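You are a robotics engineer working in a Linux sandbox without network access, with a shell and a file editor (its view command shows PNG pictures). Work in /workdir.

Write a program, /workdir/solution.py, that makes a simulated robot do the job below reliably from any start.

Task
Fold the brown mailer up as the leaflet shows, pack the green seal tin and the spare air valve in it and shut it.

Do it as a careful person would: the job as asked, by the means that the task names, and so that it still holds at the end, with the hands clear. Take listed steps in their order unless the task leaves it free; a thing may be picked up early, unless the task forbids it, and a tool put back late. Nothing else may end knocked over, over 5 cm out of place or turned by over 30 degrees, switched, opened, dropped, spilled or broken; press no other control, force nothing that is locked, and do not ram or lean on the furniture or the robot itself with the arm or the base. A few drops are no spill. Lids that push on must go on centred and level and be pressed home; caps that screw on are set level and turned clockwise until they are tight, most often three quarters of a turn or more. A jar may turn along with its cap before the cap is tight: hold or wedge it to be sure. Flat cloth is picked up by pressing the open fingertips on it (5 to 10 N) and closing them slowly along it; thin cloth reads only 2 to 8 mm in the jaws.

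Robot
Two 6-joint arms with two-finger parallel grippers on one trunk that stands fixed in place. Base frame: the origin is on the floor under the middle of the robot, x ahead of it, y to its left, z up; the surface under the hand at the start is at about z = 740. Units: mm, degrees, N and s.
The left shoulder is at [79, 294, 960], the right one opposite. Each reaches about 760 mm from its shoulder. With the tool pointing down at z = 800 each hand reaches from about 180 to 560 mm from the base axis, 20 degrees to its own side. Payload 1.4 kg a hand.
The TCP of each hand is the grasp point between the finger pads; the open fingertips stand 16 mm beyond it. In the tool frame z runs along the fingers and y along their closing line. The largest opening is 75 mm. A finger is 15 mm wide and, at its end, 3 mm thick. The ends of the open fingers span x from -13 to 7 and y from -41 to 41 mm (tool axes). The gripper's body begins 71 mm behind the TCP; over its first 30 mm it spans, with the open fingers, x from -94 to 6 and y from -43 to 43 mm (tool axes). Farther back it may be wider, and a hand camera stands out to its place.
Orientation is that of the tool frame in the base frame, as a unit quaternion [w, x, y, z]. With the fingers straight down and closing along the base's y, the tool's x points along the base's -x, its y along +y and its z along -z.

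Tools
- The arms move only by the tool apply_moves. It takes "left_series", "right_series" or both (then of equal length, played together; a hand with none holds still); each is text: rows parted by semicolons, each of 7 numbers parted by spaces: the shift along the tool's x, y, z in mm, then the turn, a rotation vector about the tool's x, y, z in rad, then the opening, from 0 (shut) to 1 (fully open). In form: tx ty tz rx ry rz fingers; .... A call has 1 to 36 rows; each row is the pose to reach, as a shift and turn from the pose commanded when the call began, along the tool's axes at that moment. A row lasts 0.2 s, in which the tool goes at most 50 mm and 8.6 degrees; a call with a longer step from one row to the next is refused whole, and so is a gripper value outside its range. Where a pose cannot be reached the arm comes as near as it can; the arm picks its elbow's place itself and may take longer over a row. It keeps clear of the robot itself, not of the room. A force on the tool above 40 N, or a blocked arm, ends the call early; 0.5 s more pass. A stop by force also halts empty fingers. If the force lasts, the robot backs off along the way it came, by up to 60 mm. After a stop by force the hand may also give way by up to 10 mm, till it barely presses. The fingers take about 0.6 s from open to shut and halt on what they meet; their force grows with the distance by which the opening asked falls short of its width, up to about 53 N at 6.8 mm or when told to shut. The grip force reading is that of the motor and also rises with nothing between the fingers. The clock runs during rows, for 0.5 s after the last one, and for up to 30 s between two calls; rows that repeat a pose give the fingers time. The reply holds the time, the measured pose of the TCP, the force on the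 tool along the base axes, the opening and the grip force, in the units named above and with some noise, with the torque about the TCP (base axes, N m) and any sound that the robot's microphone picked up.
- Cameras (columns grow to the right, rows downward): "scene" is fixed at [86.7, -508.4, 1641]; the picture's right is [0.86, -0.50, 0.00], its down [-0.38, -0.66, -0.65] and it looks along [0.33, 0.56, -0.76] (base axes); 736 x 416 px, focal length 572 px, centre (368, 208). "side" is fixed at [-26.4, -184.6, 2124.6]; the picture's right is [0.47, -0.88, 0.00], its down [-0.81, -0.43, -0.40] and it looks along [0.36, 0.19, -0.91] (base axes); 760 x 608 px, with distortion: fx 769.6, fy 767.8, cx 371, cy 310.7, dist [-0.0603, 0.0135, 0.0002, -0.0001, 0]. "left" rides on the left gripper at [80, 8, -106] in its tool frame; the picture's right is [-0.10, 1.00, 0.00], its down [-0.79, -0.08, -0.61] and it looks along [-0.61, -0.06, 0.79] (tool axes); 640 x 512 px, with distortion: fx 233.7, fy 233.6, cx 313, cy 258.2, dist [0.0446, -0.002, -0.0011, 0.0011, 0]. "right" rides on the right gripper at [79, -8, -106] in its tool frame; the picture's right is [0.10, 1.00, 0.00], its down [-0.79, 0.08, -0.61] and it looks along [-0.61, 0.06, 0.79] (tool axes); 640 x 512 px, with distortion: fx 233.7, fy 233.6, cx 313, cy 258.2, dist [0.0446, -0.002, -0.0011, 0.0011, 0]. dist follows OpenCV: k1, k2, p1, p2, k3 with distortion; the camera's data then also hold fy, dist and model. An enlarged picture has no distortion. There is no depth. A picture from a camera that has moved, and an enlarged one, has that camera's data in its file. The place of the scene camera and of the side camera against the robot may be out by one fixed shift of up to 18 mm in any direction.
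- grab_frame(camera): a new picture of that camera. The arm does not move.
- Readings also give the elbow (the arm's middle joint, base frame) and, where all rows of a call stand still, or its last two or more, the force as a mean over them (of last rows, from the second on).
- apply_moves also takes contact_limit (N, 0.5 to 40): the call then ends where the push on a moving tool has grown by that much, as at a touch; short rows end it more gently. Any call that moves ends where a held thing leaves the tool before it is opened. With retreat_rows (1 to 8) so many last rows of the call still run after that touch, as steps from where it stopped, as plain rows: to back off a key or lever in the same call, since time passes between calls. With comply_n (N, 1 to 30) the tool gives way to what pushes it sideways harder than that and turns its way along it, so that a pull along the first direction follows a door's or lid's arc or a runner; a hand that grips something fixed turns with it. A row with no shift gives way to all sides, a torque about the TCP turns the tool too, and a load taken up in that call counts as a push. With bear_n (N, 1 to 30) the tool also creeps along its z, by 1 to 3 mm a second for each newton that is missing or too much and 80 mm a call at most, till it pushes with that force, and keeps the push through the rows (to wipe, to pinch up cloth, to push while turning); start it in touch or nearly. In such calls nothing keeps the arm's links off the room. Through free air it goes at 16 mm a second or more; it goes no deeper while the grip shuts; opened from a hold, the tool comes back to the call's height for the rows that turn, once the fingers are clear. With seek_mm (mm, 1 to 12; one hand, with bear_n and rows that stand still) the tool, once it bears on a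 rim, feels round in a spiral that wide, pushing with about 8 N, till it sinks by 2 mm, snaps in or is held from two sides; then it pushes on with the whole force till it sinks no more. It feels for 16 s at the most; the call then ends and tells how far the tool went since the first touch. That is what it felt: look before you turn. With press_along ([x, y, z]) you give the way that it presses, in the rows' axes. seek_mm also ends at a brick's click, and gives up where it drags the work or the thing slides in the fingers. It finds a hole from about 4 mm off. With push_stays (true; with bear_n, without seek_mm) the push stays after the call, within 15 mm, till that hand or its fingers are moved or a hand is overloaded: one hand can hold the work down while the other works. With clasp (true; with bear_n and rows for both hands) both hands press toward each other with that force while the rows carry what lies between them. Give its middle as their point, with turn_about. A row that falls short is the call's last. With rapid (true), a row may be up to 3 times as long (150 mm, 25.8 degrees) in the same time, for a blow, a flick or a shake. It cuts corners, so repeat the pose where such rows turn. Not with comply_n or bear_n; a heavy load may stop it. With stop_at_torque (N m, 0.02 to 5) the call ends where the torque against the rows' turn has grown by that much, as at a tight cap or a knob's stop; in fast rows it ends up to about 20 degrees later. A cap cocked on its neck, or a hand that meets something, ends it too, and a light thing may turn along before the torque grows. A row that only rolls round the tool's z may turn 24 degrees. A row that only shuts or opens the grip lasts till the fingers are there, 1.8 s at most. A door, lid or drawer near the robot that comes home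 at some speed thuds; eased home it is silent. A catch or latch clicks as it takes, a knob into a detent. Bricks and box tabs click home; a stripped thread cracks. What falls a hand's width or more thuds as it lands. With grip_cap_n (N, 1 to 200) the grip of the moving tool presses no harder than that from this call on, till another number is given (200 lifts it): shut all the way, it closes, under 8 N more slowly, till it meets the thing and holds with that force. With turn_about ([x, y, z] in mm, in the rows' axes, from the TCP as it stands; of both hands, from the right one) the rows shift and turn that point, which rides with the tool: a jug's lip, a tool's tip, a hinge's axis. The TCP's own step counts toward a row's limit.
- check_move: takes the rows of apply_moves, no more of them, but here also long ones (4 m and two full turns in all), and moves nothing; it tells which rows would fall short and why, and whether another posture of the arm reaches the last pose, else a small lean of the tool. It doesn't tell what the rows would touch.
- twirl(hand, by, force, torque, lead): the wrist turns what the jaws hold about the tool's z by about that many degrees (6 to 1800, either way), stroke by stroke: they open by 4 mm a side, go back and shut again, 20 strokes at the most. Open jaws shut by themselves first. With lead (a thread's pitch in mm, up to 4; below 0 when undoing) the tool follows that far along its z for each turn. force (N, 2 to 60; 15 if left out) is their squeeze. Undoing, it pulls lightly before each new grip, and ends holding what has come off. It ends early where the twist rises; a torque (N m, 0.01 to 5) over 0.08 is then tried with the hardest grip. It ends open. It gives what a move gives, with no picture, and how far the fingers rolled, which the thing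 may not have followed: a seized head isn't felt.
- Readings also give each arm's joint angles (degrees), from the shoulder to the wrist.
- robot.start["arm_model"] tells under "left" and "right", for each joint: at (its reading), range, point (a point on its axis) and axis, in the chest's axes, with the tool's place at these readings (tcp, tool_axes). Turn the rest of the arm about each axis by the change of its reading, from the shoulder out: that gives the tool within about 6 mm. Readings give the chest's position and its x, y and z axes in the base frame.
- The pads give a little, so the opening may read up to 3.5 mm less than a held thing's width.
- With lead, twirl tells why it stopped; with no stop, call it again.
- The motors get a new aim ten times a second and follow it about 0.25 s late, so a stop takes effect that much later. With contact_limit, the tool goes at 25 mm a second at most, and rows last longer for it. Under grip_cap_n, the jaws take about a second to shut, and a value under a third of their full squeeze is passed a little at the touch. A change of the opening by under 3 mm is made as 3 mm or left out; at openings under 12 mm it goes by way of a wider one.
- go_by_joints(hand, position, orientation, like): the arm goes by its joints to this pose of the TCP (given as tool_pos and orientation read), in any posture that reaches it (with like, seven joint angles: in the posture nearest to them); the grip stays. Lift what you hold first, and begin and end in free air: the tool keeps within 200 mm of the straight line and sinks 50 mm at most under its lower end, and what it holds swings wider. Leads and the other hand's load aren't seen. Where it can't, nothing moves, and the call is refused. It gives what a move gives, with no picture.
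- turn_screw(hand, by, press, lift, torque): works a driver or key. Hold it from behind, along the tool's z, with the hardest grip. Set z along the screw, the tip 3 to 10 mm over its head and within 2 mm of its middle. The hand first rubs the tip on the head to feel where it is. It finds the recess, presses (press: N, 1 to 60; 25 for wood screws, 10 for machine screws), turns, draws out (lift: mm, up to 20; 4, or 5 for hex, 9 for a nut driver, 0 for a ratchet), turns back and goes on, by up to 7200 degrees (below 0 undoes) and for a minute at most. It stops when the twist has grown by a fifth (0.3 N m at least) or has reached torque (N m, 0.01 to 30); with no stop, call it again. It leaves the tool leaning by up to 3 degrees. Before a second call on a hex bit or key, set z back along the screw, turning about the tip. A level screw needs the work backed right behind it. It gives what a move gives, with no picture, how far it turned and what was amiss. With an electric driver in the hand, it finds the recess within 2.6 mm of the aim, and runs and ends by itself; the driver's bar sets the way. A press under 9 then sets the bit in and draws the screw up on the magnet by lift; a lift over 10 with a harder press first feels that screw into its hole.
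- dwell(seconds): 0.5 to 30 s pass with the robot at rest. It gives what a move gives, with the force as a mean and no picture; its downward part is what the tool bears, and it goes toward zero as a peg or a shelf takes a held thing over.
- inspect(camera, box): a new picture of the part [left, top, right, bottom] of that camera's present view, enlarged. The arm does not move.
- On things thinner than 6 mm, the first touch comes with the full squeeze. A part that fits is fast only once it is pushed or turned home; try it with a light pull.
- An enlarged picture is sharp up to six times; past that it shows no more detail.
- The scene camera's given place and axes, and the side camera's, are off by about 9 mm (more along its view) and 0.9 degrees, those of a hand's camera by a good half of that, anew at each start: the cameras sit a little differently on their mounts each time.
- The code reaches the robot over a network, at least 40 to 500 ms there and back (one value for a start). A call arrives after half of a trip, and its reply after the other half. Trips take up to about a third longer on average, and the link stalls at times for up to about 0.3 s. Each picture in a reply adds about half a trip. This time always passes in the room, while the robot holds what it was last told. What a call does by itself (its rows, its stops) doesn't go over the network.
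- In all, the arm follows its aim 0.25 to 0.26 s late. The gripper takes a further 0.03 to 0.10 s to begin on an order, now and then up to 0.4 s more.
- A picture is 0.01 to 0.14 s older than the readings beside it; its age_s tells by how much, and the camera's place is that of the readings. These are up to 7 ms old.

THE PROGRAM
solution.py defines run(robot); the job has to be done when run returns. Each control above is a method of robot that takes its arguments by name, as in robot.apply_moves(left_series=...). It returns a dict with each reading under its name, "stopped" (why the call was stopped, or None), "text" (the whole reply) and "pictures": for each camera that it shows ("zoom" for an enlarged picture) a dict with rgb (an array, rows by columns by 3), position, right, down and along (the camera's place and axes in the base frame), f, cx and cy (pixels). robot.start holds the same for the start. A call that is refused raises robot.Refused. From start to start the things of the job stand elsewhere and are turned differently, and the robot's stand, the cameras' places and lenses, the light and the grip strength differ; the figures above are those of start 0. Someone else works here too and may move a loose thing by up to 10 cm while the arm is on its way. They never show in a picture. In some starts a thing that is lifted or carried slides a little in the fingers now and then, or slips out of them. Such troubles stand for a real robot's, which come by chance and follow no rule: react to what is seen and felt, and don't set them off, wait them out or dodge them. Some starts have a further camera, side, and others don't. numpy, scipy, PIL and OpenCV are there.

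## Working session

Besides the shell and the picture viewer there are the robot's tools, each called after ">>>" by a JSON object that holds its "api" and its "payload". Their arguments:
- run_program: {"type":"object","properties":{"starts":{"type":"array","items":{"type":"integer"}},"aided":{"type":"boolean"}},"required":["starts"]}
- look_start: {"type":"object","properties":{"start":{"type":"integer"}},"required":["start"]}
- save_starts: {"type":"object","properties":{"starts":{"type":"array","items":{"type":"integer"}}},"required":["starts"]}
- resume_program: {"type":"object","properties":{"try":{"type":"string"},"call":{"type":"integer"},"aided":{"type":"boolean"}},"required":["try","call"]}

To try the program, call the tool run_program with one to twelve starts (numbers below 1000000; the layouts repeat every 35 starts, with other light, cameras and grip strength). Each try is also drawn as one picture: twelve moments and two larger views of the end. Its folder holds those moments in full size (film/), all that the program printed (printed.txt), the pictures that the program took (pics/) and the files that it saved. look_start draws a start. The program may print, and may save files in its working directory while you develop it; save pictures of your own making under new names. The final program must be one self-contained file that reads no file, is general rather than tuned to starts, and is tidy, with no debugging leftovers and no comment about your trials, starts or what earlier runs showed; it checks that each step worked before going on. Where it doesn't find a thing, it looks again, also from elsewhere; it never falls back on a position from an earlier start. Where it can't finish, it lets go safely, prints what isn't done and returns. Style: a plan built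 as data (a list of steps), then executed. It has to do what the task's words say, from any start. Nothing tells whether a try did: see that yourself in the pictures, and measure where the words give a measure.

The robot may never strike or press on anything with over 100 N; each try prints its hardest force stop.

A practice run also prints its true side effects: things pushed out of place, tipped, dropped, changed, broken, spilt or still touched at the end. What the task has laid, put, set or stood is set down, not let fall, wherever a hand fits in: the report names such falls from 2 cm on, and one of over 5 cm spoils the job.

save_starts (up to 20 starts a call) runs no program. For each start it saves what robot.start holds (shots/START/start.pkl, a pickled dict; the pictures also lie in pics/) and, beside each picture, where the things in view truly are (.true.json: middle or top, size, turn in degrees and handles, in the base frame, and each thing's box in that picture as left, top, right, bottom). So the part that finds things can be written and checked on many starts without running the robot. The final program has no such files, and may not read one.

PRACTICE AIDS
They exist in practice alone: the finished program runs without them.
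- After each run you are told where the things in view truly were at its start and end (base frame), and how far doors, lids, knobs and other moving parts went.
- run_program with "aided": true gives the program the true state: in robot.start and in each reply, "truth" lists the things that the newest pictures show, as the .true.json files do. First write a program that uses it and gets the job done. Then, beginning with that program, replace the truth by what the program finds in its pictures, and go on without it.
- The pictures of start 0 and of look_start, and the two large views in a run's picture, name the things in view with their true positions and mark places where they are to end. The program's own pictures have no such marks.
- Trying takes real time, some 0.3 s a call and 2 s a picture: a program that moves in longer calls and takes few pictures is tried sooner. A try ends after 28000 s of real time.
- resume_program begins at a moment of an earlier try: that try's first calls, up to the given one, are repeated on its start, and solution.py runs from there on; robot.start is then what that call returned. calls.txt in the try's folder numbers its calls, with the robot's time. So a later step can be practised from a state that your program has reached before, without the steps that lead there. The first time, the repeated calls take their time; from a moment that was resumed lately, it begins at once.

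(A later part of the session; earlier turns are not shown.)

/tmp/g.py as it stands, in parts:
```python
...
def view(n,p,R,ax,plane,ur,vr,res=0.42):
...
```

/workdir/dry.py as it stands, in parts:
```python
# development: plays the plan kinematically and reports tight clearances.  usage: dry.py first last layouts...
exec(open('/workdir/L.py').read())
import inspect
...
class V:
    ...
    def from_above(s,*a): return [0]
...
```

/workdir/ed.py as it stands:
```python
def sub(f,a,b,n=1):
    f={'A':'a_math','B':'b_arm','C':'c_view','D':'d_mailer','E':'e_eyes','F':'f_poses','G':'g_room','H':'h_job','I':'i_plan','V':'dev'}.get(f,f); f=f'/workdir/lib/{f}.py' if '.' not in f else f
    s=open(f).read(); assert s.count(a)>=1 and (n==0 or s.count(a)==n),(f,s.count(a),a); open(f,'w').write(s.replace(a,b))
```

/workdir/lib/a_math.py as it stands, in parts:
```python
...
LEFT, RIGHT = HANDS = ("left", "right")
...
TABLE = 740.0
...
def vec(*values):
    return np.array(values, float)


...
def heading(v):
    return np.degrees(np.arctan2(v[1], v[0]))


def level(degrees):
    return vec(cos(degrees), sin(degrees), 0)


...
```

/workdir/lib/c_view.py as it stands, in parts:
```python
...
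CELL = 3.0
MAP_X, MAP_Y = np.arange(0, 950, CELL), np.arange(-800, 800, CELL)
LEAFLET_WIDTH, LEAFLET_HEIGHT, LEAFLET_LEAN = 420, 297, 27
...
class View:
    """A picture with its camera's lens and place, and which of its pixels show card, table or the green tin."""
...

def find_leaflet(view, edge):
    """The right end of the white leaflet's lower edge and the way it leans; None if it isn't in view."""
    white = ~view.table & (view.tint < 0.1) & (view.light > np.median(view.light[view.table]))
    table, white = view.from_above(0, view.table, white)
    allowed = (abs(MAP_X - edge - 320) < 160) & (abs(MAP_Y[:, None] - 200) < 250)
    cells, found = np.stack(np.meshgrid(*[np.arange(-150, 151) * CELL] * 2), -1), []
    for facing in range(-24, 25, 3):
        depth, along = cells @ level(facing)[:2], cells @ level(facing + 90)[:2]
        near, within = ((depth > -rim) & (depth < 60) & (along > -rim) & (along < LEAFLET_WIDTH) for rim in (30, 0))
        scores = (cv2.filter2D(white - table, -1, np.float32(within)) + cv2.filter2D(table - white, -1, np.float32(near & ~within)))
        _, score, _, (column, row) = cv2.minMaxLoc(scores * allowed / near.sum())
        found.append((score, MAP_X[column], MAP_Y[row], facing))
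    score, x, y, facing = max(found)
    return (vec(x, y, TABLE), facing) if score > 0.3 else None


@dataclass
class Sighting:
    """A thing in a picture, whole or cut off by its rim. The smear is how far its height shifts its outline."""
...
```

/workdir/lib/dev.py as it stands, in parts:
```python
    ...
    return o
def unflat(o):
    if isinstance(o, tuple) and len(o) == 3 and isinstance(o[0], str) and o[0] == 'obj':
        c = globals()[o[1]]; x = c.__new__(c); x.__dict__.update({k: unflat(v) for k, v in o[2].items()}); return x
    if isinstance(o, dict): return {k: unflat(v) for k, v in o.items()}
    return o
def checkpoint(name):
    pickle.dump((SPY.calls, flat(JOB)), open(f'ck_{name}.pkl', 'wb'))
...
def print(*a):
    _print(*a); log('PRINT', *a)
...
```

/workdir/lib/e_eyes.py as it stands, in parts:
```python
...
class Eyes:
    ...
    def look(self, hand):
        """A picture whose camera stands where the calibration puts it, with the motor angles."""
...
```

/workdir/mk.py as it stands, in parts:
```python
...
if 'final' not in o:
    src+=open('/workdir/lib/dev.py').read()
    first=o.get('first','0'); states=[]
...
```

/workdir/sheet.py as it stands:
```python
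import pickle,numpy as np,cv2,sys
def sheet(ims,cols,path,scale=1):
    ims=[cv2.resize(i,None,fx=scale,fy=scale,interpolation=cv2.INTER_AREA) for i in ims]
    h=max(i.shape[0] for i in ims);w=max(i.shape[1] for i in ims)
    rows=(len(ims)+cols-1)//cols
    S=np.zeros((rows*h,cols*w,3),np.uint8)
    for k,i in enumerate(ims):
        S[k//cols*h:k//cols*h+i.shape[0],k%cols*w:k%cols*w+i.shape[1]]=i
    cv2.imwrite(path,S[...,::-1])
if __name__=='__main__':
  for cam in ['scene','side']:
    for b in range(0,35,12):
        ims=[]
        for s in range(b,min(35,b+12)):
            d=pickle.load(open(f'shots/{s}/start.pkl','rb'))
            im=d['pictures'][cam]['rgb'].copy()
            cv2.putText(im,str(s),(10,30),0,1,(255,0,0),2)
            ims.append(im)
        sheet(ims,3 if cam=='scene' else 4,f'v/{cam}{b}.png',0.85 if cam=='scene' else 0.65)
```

>>> {"api": "run_program", "payload": {"starts": [11], "aided": true}}

```text
start 11: the program ran to its end; ended at 81 s after 120 calls; force stops 0; side effects: none; picture: runs/141_start11/film.png
truly, at the start (base frame, mm): brown mailer middle [380.0, 34.0, 741.0], turned -6.0 degrees; green seal tin middle [268.0, 343.0, 748.0], turned -163.0 degrees; brown mailer inside top [381.0, 38.0, 743.0], turned -6.0 degrees; spare air valve middle [412.0, -256.0, 749.0], turned 95.0 degrees; brown mailer lid middle [397.0, 196.0, 741.0], turned to -0.0 degrees (shut 90.0, open 0.0); brown mailer tuck flap middle [405.0, 272.0, 741.0], turned to -0.0 degrees (shut 90.0, open 0.0); brown mailer left lid wing middle [294.0, 207.0, 741.0], turned to 0.0 degrees (shut 90.0, open 0.0); brown mailer back wall middle [389.0, 116.0, 741.0], turned to -0.0 degrees (shut 90.0, open 0.0); brown mailer left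 front ear middle [260.0, -34.0, 741.0], turned to -0.0 degrees (shut 90.0, open 0.0); brown mailer left back ear middle [277.0, 126.0, 741.0], turned to 0.0 degrees (shut 90.0, open 0.0); brown mailer right lid wing middle [501.0, 185.0, 741.0], turned to 0.0 degrees (shut 90.0, open 0.0); brown mailer front wall middle [372.0, -47.0, 741.0], turned to 0.0 degrees (shut 90.0, open 0.0); brown mailer left outer wall middle [257.0, 47.0, 741.0], turned to -0.0 degrees (shut 90.0, open 0.0); brown mailer right back ear middle [501.0, 102.0, 741.0], turned to 0.0 degrees (shut 90.0, open 0.0); brown mailer left wall top middle [223.0, 51.0, 741.0], turned to -0.0 degrees (shut 90.0, open 0.0); brown mailer left inner wall middle [190.0, 54.0, 741.0], turned to -0.0 degrees (shut 90.0, open 0.0)
truly, at the end (base frame, mm): brown mailer middle [380.0, 34.0, 741.0], turned -6.0 degrees; green seal tin middle [268.0, 343.0, 748.0], turned -163.0 degrees; brown mailer inside top [381.0, 38.0, 743.0], turned -6.0 degrees; spare air valve middle [412.0, -256.0, 749.0], turned 95.0 degrees; leaflet middle [516.0, 477.0, 873.0], turned -71.0 degrees; brown mailer tuck flap middle [405.0, 272.0, 741.0], turned to -0.0 degrees (shut 90.0, open 0.0); brown mailer left lid wing middle [294.0, 207.0, 741.0], turned to 0.0 degrees (shut 90.0, open 0.0); brown mailer lid middle [397.0, 196.0, 741.0], turned to -0.0 degrees (shut 90.0, open 0.0); brown mailer left back ear middle [277.0, 126.0, 741.0], turned to 0.0 degrees (shut 90.0, open 0.0); brown mailer right lid wing middle [501.0, 185.0, 741.0], turned to 0.0 degrees (shut 90.0, open 0.0); brown mailer back wall middle [389.0, 116.0, 741.0], turned to -0.0 degrees (shut 90.0, open 0.0); brown mailer right back ear middle [501.0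, 102.0, 741.0], turned to 0.0 degrees (shut 90.0, open 0.0); brown mailer front wall middle [372.0, -47.0, 741.0], turned to 0.0 degrees (shut 90.0, open 0.0); brown mailer left outer wall middle [257.0, 47.0, 741.0], turned to -0.0 degrees (shut 90.0, open 0.0); brown mailer left wall top middle [223.0, 51.0, 741.0], turned to -0.0 degrees (shut 90.0, open 0.0); brown mailer left inner wall middle [190.0, 54.0, 741.0], turned to -0.0 degrees (shut 90.0, open 0.0)
truly, parts that move: brown mailer lid turns from 90 (shut) to 0 (open) degrees: -0 at the start, -0 to -0 on the way, -0 at the end; brown mailer tuck flap turns from 90 (shut) to 0 (open) degrees: -0 at the start, -0 to -0 on the way, -0 at the end; brown mailer left lid wing turns from 90 (shut) to 0 (open) degrees: 0 at the start, 0 to 0 on the way, 0 at the end; brown mailer back wall turns from 90 (shut) to 0 (open) degrees: -0 at the start, -0 to -0 on the way, -0 at the end; brown mailer left front ear turns from 90 (shut) to 0 (open) degrees: -0 at the start, -0 to -0 on the way, -0 at the end; brown mailer left back ear turns from 90 (shut) to 0 (open) degrees: 0 at the start, 0 to 0 on the way, 0 at the end; brown mailer right lid wing turns from 90 (shut) to 0 (open) degrees: 0 at the start, 0 to 0 on the way, 0 at the end; brown mailer front wall turns from 90 (shut) to 0 (open) degrees: 0 at the start, 0 to 0 on the way, 0 at the end
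left hand would fall short: row 9, 10, 11, 12, 13, 14, 15, 16, 17, 18, 19, 20, 21, 22, 23, 24, 25, 26, 27, 28, 29, 30, 31, 32, 33, 34, 35 (row 9: the arm would meet the other arm; short by 5.0 mm and 0.0 degrees; no clear posture reaches the last pose from here)
left 180 30 40 [(366, ' other arm'), (318, "bot's body"), (318, "bot's body"), (318, "bot's body"), (318, "bot's body"), (318, "bot's body")]
left 180 30 90 [(398, ' other arm'), (182, "bot's body"), (182, "bot's body"), (238, "bot's body"), (254, "bot's body"), (238, "bot's body")]
left 192 30 40 [None, (318, "bot's body"), (318, "bot's body"), (318, "bot's body"), (318, "bot's body"), (318, "bot's body")]
left 192 30 90 [None, (190, "bot's body"), (190, "bot's body"), (214, "bot's body"), (254, "bot's body"), (246, "bot's body")]
left 180 0 40 [(326, ' other arm'), (166, "bot's body"), (166, "bot's body"), (166, "bot's body"), (206, "bot's body"), (166, "bot's body")]
left 180 0 90 [(302, ' other arm'), (166, "bot's body"), (166, "bot's body"), (190, "bot's body"), (222, "bot's body"), (182, "bot's body")]
left 170 30 40 [(358, ' other arm'), (318, "bot's body"), (318, "bot's body"), (318, "bot's body"), (318, "bot's body"), (318, "bot's body")]
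left 170 30 90 [(390, ' other arm'), (190, "bot's body"), (198, "bot's body"), (246, "bot's body"), (254, "bot's body"), (214, "bot's body")]
right 192 30 40 [(310, "bot's body"), (310, "bot's body"), (310, "bot's body"), (310, "bot's body"), (310, "bot's body"), (310, "bot's body")]
right 192 30 90 [(190, "bot's body"), (190, "bot's body"), (206, "bot's body"), (246, "bot's body"), (246, "bot's body"), (206, "bot's body")]
```

```bash
cd /workdir && sed -n '1,12p;52,100p' runs/130_start11/log.txt | sed -E 's/ +/ /g; s/ [LR][FB]E=(89|9[012])| [LR]O=90| [LR]T=8[0-9]| [LR]I=(9[0-9]|10[0-9])//g' | cut -c1-230; for d in runs/130_*; do grep -h " miss" $d/log.txt | sed -E 's/.* room//; s/ +/ /g' | cut -c1-170; done
```

```text
 0 0 == 0 find the blank and calibrate
 45 80 miss [0.6 1.4 0.6 0.9 0.8 1.2 1.4 0.7 0.7 1.5 0.6 0.9 0.9 1.3 1.8 0.8 1.6 2.2] room 186.0 [414. 406. 740.] -24.0 [[410, -45, 183], [415, -130, -89], [415, -5, -90], [362, 39, -78], [437, -17, -109]] blank [384.9 31.1 -6.3] 
 45 80 == 1 make room: the valve
 47 84 find valve [412.0, -256.0] err [ 1.5 -10.1] 2
 49 85 find valve [412.0, -256.0] err [ 2.2 -8.5] 3
 59 98 find valve [447.0, -219.0] err [ 1.6 -8.7] 3
 79 128 find valve [393.0, -420.0] err [-2.5 -5.6] 3
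 80 132 == 2 make room: the tin
 82 133 find tin [268.0, 343.0] err [ 6.5 -0.7] 
 83 137 == 3 turn the blank
 87 137 loc find_blank:1058 [380 34 -6] err [0 0 0] mis 0.00 
 103 161 loc find_blank:1058 [377 -84 -7] err [-1 0 0] mis 0.01 
 360 616 == 12 lock the left side
 367 628 HEAR click_side:1646 heard: click
 374 640 loc carry:1139 [359 44 -77] err [-2 -1 0] front=89 mis 0.12 BAD
 374 640 loc carry:1139 [359 44 -77] err [-2 -1 0] front=89 mis 0.12 BAD
 376 646 == 13 pack the valve
 379 648 loc bring:1144 [359 44 -77] err [1 0 0] mis 0.02 
 385 661 find valve [393.0, -420.0] err [-2.3 -5.7] 4
 400 680 loc put_in:1367 [359 44 -77] err [0 0 0] mis 0.06 
 409 700 == 14 pack the tin
 411 700 loc bring:1144 [359 44 -77] err [0 0 0] mis 0.02 
 417 711 find tin [268.0, 343.0] err [6.5 0.9] 
 432 731 SHORT put_in:1365 left hand out of reach, approached as far as the arm can: row 5 (row 5: the arm would meet the robot's body; short by 9.0 mm and 4.0 degrees)
 434 731 loc put_in:1367 [359 44 -77] err [ 1 -1 0] mis 0.08 BAD
 434 731 loc put_in:1367 [359 44 -77] err [ 1 -1 0] mis 0.08 BAD
 435 736 SHORT put_in:1369 left hand out of reach, approached as far as the arm can: row 8 (row 8: the arm would meet the robot's body; short by 9.0 mm and 0.0 degrees)
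 436 736 SHORT put_in:1370 left hand out of reach, approached as far as the arm can: row 1 (row 1: the arm would meet the robot's body; short by 33.0 mm and 4.0 degrees)
 440 740 SHORT set_down:1305 left hand out of reach, approached as far as the arm can: row 1 (row 1: the arm would meet the robot's body; short by 5.0 mm and 0.0 degrees)
 442 743 SHORT put_in:1372 left hand out of reach, approached as far as the arm can: row 1 (row 1: the arm would meet the robot's body; short by 19.0 mm and 0.0 degrees)
 446 748 PRINT pack the tin: the tin is not in the box
 455 759 loc bring:1144 [359 44 -77] err [0 0 0] mis 0.02 
 464 773 find tin [233.0, 240.0] err [ 6.3 -0.8] 
 479 794 SHORT put_in:1365 left hand out of reach, approached as far as the arm can: row 11 (row 11: the arm would meet the robot's body; short by 7.0 mm and 8.0 degrees)
 481 794 loc put_in:1367 [359 44 -77] err [ 0 -1 0] mis 0.08 BAD
 481 794 loc put_in:1367 [359 44 -77] err [ 0 -1 0] mis 0.08 BAD
 482 800 SHORT put_in:1369 left hand out of reach, approached as far as the arm can: row 13 (row 13: the arm would meet the robot's body; short by 12.0 mm and 0.0 degrees)
 487 806 SHORT set_down:1305 left hand out of reach, approached as far as the arm can: row 3 (row 3: the arm would meet the robot's body; short by 6.0 mm and 0.0 degrees)
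 493 816 PRINT pack the tin: the tin is not in the box
 503 828 loc bring:1144 [359 44 -77] err [0 0 0] mis 0.02 
 512 841 find tin [234.0, 104.0] err [ 6.2 -2.6] 
 527 862 SHORT put_in:1365 left hand out of reach, approached as far as the arm can: row 11 (row 11: the arm would meet the robot's body; short by 6.0 mm and 4.0 degrees)
 529 862 loc put_in:1367 [359 43 -77] err [0 0 1] front=89 mis 0.08 BAD
 529 862 loc put_in:1367 [359 43 -77] err [0 0 1] front=89 mis 0.08 BAD
 530 868 SHORT put_in:1369 left hand out of reach, approached as far as the arm can: row 14 (row 14: the arm would meet the robot's body; short by 18.0 mm and 0.0 degrees)
 535 873 SHORT set_down:1305 left hand out of reach, approached as far as the arm can: row 1 (row 1: the arm would meet the robot's body; short by 7.0 mm and 0.0 degrees)
 541 883 PRINT pack the tin: the tin is not in the box
 551 895 loc bring:1144 [359 43 -77] err [1 0 0] mis 0.02 
 560 908 find tin [242.0, 51.0] err [ 5.1 -4.5] 
 574 927 SHORT put_in:1365 left hand out of reach, approached as far as the arm can: row 10 (row 10: the arm would meet the robot's body; short by 3.0 mm and 2.0 degrees)
 576 927 loc put_in:1367 [328 -67 -73] err [ 0 65 -13] front=90 mis 0.42 BAD
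 576 927 loc put_in:1367 [328 -67 -73] err [-1 0 0] front=90 mis 0.05 
 577 931 SHORT put_in:1369 left hand out of reach, approached as far as the arm can: row 1 (row 1: the arm would meet the robot's body; short by 19.0 mm and 1.0 degrees)
 578 932 SHORT put_in:1370 left hand out of reach, approached as far as the arm can: row 1 (row 1: the arm would meet the robot's body; short by 21.0 mm and 3.0 degrees)
 582 935 SHORT set_down:1305 left hand out of reach, approached as far as the arm can: row 1 (row 1: the arm would meet the robot's body; short by 5.0 mm and 0.0 degrees)
 586 943 SHORT look_into_box:1350 left hand out of reach, approached as far as the arm can: row 10 (row 10: the arm would meet the other arm; short by 7.0 mm and 0.0 degrees)
 588 945 PRINT pack the tin: the tin is not in the box
 598 958 loc bring:1144 [328 -67 -73] err [-1 0 0] mis 0.00 
 600 958 loc hold_front:1166 [328 -67 -73] err [-1 0 0] mis 0.00 
 610 971 loc hold_front:1176 [323 -70 -74] err [-3 -1 0] front=89 mis 0.03 
 614 976 loc carry:1139 [353 41 -78] err [0 2 0] front=90 mis 0.02 
 342.0 [678. 166. 740.] 3.0 [[427, -45, 183], [422, -130, -89], [422, -5, -90], [422, -5, -89], [437, -17, -109]] blank [513.3 14.8 71.6] [517. 24. 73.] {'tin': [array([4
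 186.0 [414. 406. 740.] -24.0 [[410, -45, 183], [415, -130, -89], [415, -5, -90], [362, 39, -78], [437, -17, -109]] blank [384.9 31.1 -6.3] [380. 34. -6.] {'tin': [array(
 252.0 [558. 232. 740.] 3.0 [[410, -45, 183], [415, -130, -89], [415, -5, -90], [412, -5, -88], [437, -17, -109]] blank [517. -4.5 46.6] [520. 1. 47.] {'tin': [array([420
 207.0 [546. 154. 740.] 0.0 [[410, -45, 183], [415, -187, -89], [415, -5, -90], [409, -5, -86], [437, -17, -109]] blank [459.2 -48. -74.4] [457. -48. -74.] {'tin': [array
 201.0 [543. 67. 740.] -2.999999999999986 [[406, -67, 182], [405, -258, -91], [415, -5, -90], [412, -4, -88], [433, -5, -106]] blank [ 376.5 -136.2 -119.8] [ 387. -119. -
 243.0 [516. 166. 740.] -9.0 [[410, -45, 183], [410, -202, -89], [415, -5, -90], [405, 3, -85], [437, -17, -109]] blank [405.9 -86.9 -85.8] [403. -91. -87.] {'tin': [arra
 249.0 [579. 256. 740.] 0.0 [[410, -45, 183], [415, -130, -89], [415, -5, -90], [415, -5, -89], [437, -17, -109]] blank [ 475.8 33.2 -170.5] [ 478. 32. -171.] {'tin': [ar
 195.0 [543. 94. 740.] 0.0 [[410, -45, 183], [414, -236, -89], [415, -5, -90], [408, -2, -86], [437, -19, -110]] blank [ 491.5 -127.1 118.5] [ 490. -124. 119.] {'tin': [a
 219.0 [540. 88. 740.] 6.000000000000014 [[409, -50, 183], [414, -239, -89], [415, -5, -90], [389, -6, -85], [437, -19, -110]] blank [ 418.2 -188.5 -25.9] [ 422. -174. -2
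 198.0 [492. 133. 740.] 6.000000000000014 [[403, -48, 185], [408, -222, -88], [407, -15, -89], [371, 34, -79], [437, -19, -110]] blank [368.4 9.6 -98.4] [374. 7. -99.] {'
 210.0 [477. 241. 740.] 12.0 [[410, -45, 183], [415, -131, -89], [415, -7, -90], [367, 50, -77], [437, -17, -109]] blank [328.6 29.4 46.9] [322. 16. 44.] {'tin': [array([
 189.0 [435. 118. 740.] -9.0 [[375, -44, 189], [385, -272, -91], [363, 2, -75], [369, 36, -79], [438, -33, -113]] blank [358.7 -96.9 -76. ] [367. -88. -74.] {'tin': [arra
```

```bash
cd /workdir && ls runs/130_start11/pics | sed -n 20,30p; cat L.py; cat sh.py; python3 - <<'EOF'
import glob,json
for n in range(35):
    for f in glob.glob(f'shots/{n}/*.true.json')+glob.glob(f'shots/{n}/pics/*.true.json'):
        T=json.load(open(f)); T=T if isinstance(T,list) else T.get('things',T)
        L=[t for t in T if t['name']=='leaflet']
        if L: print(n,L[0]['centre'],L[0]['yaw'],end=' | '); break
EOF
```

```text
015_left.png
017_left.json
017_left.png
020_left.json
020_left.png
022_left.json
022_left.png
025_left.json
025_left.png
027_left.json
027_left.png
# development: loads the library
import glob,pickle,json,sys,time
exec(compile(''.join(open(f).read() for f in sorted(glob.glob('/workdir/lib/[a-z]_*.py')) if f[13] <= (sys.argv and globals().get('UPTO','z'))),'lib','exec'))
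np.set_printoptions(precision=1,suppress=True,linewidth=200)
def shot(n):
    s=pickle.load(open(f'/workdir/shots/{n}/start.pkl','rb')); T={}
    for f in glob.glob(f'/workdir/shots/{n}/pics/*.true.json'):
        for t in json.load(open(f))['things']: T[t['name']]=t
    return s,T
# usage: sh.py run cols scale name1 name2 ...
import sys,cv2,glob
from sheet import sheet
run,cols,scale=sys.argv[1],int(sys.argv[2]),float(sys.argv[3]); ims=[]
run=glob.glob(f'runs/{run}*')[0]
for n in sys.argv[4:]:
    f=sorted(glob.glob(f'{run}/pics/{n}*.png')+glob.glob(f'{run}/{n}*.png'))[0]; im=cv2.imread(f)[...,::-1].copy(); cv2.putText(im,n,(8,28),0,.9,(255,0,0),2); ims.append(im)
sheet(ims,cols,'v/s.png',scale)
0 [645.0, 404.0, 873.0] -76.0 | 12 [642.0, 448.0, 873.0] -87.0 | 20 [536.0, 449.0, 873.0] -81.0 | 21 [626.0, 452.0, 873.0] -84.0 | 34 [588.0, 402.0, 873.0] -90.0 | 
```

```bash
cd /workdir && ls runs/130_start11/pics | grep png | head -26 | tr '\n' ' '; python3 - <<'EOF'
import glob,cv2,sys
sys.path.append('/workdir')
from sheet import sheet
ims=[]
for d in sorted(glob.glob('runs/130_*')):
    f=sorted(glob.glob(d+'/pics/*.png'))
    f=[x for x in f if '000_' not in x][21]
    im=cv2.imread(f)[...,::-1].copy(); cv2.putText(im,d[-7:]+f[-13:-4],(8,28),0,.9,(255,0,0),2); ims.append(im)
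sheet(ims,4,'v/s.png',0.6)
EOF
```

```text
000_left.png 000_right.png 000_scene.png 000_side.png 004_left.png 005_right.png 006_scene.png 010_left.png 012_left.png 015_left.png 017_left.png 020_left.png 022_left.png 025_left.png 027_left.png 031_right.png 034_right.png 036_right.png 039_right.png 041_right.png 044_right.png 046_right.png 049_right.png 051_left.png 052_right.png 055_left.png 
```

View /workdir/v/s.png

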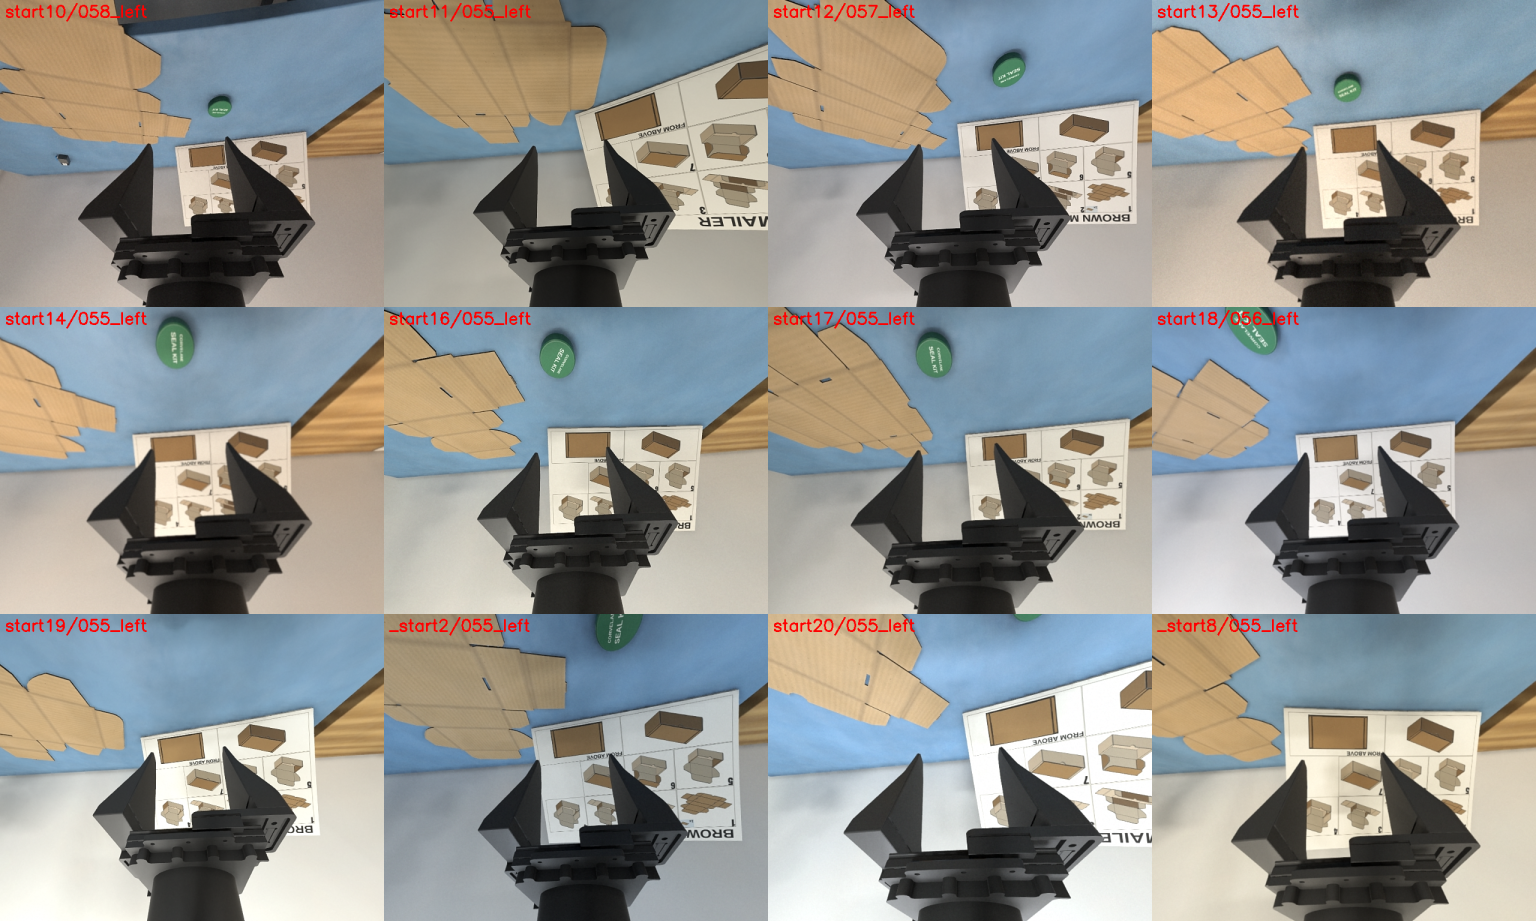

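```bash
cd /workdir && cat > /tmp/e.py <<'EOF'
exec(open('/workdir/L.py').read())
src=open('/workdir/lib/dev.py').read(); exec(src[src.index('def unflat'):src.index('def checkpoint')])
import inspect
code=open('/workdir/lib/c_view.py').read(); code=code[code.index('def find_leaflet'):code.index('@dataclass')].replace('if score > 0.3 else None',', round(score,2)')
for d in sorted(glob.glob('runs/130_*')):
    f=[x for x in sorted(glob.glob(d+'/pics/*.png')) if '000_' not in x][21]
    J=unflat(pickle.load(open(d+'/ck_1.pkl','rb'))[1]); J.eyes.body=J.body
    pic=json.load(open(f[:-3]+'json')); pic['rgb']=cv2.imread(f)[...,::-1]
    J.eyes.grab=lambda h: View(pic); v=J.eyes.look(LEFT); out=[]
    for k in ('1.0','0.75','0.6'):
        exec(code.replace('> np.median','> '+k+' * np.median')); (c,fa),s=find_leaflet(v,J.room.edge); out.append((c[:2].tolist(),fa,s))
    print(d[-7:],*out,np.median(v.light[v.table]))
EOF
python3 -c "exec(open('/tmp/e.py').read())"
```

```text
start10 ([678.0, 166.0], 3, 0.73) ([678.0, 166.0], 3, 0.77) ([678.0, 166.0], 3, 0.79) 167.3294
start11 ([414.0, 406.0], -24, 0.54) ([414.0, 406.0], -24, 0.55) ([414.0, 406.0], -24, 0.55) 152.66081
start12 ([558.0, 232.0], 3, 0.76) ([558.0, 232.0], 3, 0.79) ([555.0, 232.0], 3, 0.8) 181.50626
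start13 ([546.0, 154.0], 0, 0.76) ([546.0, 154.0], 0, 0.8) ([546.0, 154.0], 0, 0.82) 179.4561
start14 ([543.0, 67.0], -3, 0.75) ([543.0, 70.0], -3, 0.79) ([543.0, 70.0], -3, 0.8) 182.81021
start16 ([516.0, 166.0], -9, 0.74) ([516.0, 166.0], -9, 0.76) ([513.0, 166.0], -9, 0.77) 175.59538
start17 ([579.0, 256.0], 0, 0.79) ([579.0, 256.0], 0, 0.82) ([576.0, 256.0], 0, 0.84) 172.53735
start18 ([543.0, 94.0], 0, 0.74) ([543.0, 94.0], 0, 0.78) ([540.0, 97.0], 0, 0.8) 186.41992
start19 ([540.0, 88.0], 6, 0.75) ([540.0, 88.0], 6, 0.77) ([540.0, 85.0], 6, 0.78) 186.08319
_start2 ([492.0, 133.0], 6, 0.62) ([492.0, 133.0], 6, 0.7) ([492.0, 133.0], 6, 0.72) 165.19455
start20 ([477.0, 241.0], 12, 0.54) ([687.0, -47.0], 0, 0.59) ([687.0, -47.0], 0, 0.6) 218.18813
_start8 ([435.0, 118.0], -9, 0.72) ([435.0, 118.0], -9, 0.73) ([435.0, 121.0], -9, 0.74) 166.44989
```

```bash
cd /workdir && cat > /tmp/e.py <<'EOF'
exec(open('/workdir/L.py').read())
src=open('/workdir/lib/dev.py').read(); exec(src[src.index('def unflat'):src.index('def checkpoint')])
ims=[]
for d in ('runs/130_start11','runs/130_start20','runs/130_start2','runs/130_start8'):
    f=[x for x in sorted(glob.glob(d+'/pics/*.png')) if '000_' not in x][21]
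    J=unflat(pickle.load(open(d+'/ck_1.pkl','rb'))[1]); J.eyes.body=J.body
    pic=json.load(open(f[:-3]+'json')); pic['rgb']=cv2.imread(f)[...,::-1]
    J.eyes.grab=lambda h: View(pic); view=v=J.eyes.look(LEFT)
    white = ~view.table & (view.tint < 0.1) & (view.light > np.median(view.light[view.table]))
    t,w,c=v.from_above(0,v.table,white,v.card); im=np.uint8(255*np.clip(np.stack([w+t*.9,w+c*.5,w+c*.9],-1),0,1)).copy()
    c=J.room.corner; cv2.circle(im,(int(c[0]/3),int((c[1]+800)/3)),4,(0,0,255),-1)
    ims.append(im[200:][::-1])
cv2.imwrite('v/s.png',np.hstack(ims))
EOF
python3 -c "exec(open('/tmp/e.py').read())"
```

```text
(no output)
```

View /workdir/v/s.png

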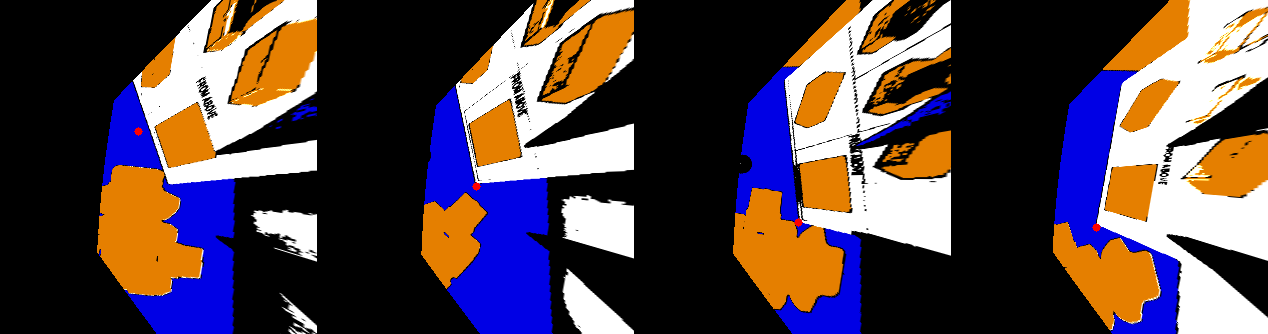

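```bash
cd /workdir && cat > /tmp/e.py <<'EOF'
from ed import sub
s=open('/workdir/lib/c_view.py').read()
old=s[s.index('def find_leaflet'):s.index('@dataclass')]
new='''def find_leaflet(view, edge):
    """The right end of the leaflet's lower edge and the way it leans, from its white margin; None if it isn't in view."""
    ground = view.table | view.card
    white = ~ground & (view.light > 0.7 * np.median(view.light[view.table]))
    evidence, = view.from_above(0, 1.0 * white - ground)
    allowed = (abs(MAP_X - edge - 305) < 125) & (abs(MAP_Y[:, None] - 200) < 250)
    cells, found = np.stack(np.meshgrid(*[np.arange(-150, 151) * CELL] * 2), -1), []
    for facing in range(-30, 31, 2):
        depth, along = cells @ level(facing)[:2], cells @ level(facing + 90)[:2]
        inward = np.minimum(depth, along)
        template = np.float32(np.sign(inward) * (abs(inward) < 16) * (depth < 60) * (along < LEAFLET_WIDTH))
        _, score, _, (column, row) = cv2.minMaxLoc(cv2.filter2D(evidence, -1, template) * allowed / abs(template).sum())
        found.append((score, MAP_X[column], MAP_Y[row], facing))
    score, x, y, facing = max(found)
    return (vec(x, y, TABLE), facing) if score > 0.45 else None


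'''
sub('C',old,new)
exec(open('/workdir/L.py').read())
src=open('/workdir/lib/dev.py').read(); exec(src[src.index('def unflat'):src.index('def checkpoint')])
exec(new.replace('if score > 0.45 else None',', round(score,2)'))
for d in sorted(glob.glob('runs/1[0-3]*')):
    F=[x for x in sorted(glob.glob(d+'/pics/*.png')) if '000_' not in x]
    if len(F)<22 or not glob.glob(d+'/ck_0.pkl') or not glob.glob(d+'/ck_1.pkl'): continue
    f=F[21]
    J=unflat(pickle.load(open(d+'/ck_1.pkl','rb'))[1]); J.eyes.body=J.body
    if not getattr(J,'room',None) or 'left' not in f: continue
    pic=json.load(open(f[:-3]+'json')); pic['rgb']=cv2.imread(f)[...,::-1]
    J.eyes.grab=lambda h: View(pic); v=J.eyes.look(LEFT); (c,fa),s=find_leaflet(v,J.room.edge)
    print(d[5:],c[:2],fa,s,'was',J.room.corner[:2],round(heading(J.room.leaflet_axes[:,1])-90))
EOF
python3 -c "exec(open('/tmp/e.py').read())"
```

```text
102_start0 [612. 169.] 14 0.84 was [606. 166.] 12
102_start1 [597. 151.] 0 0.94 was [597. 154.] 0
102_start3 [579. 169.] -4 0.89 was [582. 166.] -3
102_start5 [585. 148.] 8 0.87 was [576. 148.] 6
102_start6 [516. 247.] -2 0.88 was [513. 247.] -3
102_start8 [432. 115.] -10 0.9 was [435. 118.] -9
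111_start0 [612. 166.] 14 0.85 was [606. 166.] 12
111_start1 [597. 151.] 0 0.94 was [594. 154.] 0
111_start3 [579. 169.] -4 0.9 was [582. 166.] -3
111_start5 [585. 148.] 8 0.86 was [576. 151.] 6
111_start6 [516. 247.] -2 0.89 was [513. 247.] -3
116_start10 [681. 166.] 4 0.8 was [678. 166.] 3
116_start11 [504. 235.] 18 0.72 was [414. 406.] -24
116_start12 [552. 232.] 2 0.89 was [555. 232.] 3
116_start13 [549. 154.] 0 0.97 was [546. 154.] 0
116_start14 [546.  64.] -2 0.88 was [543.  67.] -3
116_start2 [495. 121.] 6 0.89 was [492. 133.] 6
116_start4 [471. 229.] 0 0.91 was [471. 229.] 0
116_start7 [570.  73.] -2 0.87 was [567.  76.] -3
116_start8 [432. 115.] -10 0.91 was [435. 118.] -9
116_start9 [579. 256.] -2 0.92 was [585. 256.] 0
120_start10 [684. 166.] 4 0.81 was [678. 166.] 3
120_start11 [504. 235.] 18 0.71 was [414. 406.] -24
120_start12 [552. 232.] 2 0.89 was [558. 232.] 3
120_start13 [549. 154.] 0 0.97 was [546. 154.] 0
120_start14 [546.  64.] -2 0.87 was [543.  64.] -3
120_start15 [645. 193.] 0 0.92 was [645. 196.] 0
120_start16 [516. 166.] -8 0.88 was [525. 166.] -6
120_start2 [495. 121.] 6 0.88 was [492. 133.] 6
120_start7 [567.  76.] -2 0.86 was [567.  79.] -3
120_start8 [435. 124.] -10 0.92 was [438. 121.] -9
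130_start10 [675. 166.] 2 0.8 was [678. 166.] 3
130_start11 [501. 241.] 18 0.7 was [414. 406.] -24
130_start12 [555. 232.] 2 0.9 was [558. 232.] 3
130_start13 [549. 154.] 0 0.97 was [546. 154.] 0
130_start14 [546.  64.] -2 0.88 was [543.  67.] -3
130_start16 [519. 163.] -8 0.89 was [516. 166.] -9
130_start17 [579. 256.] 0 0.98 was [579. 256.] 0
130_start18 [543.  94.] 0 0.92 was [543.  94.] 0
130_start19 [540.  85.] 6 0.9 was [540.  88.] 6
130_start2 [495. 121.] 6 0.88 was [492. 133.] 6
130_start20 [474. 247.] 12 0.69 was [477. 241.] 12
130_start8 [432. 118.] -10 0.92 was [435. 118.] -9
```

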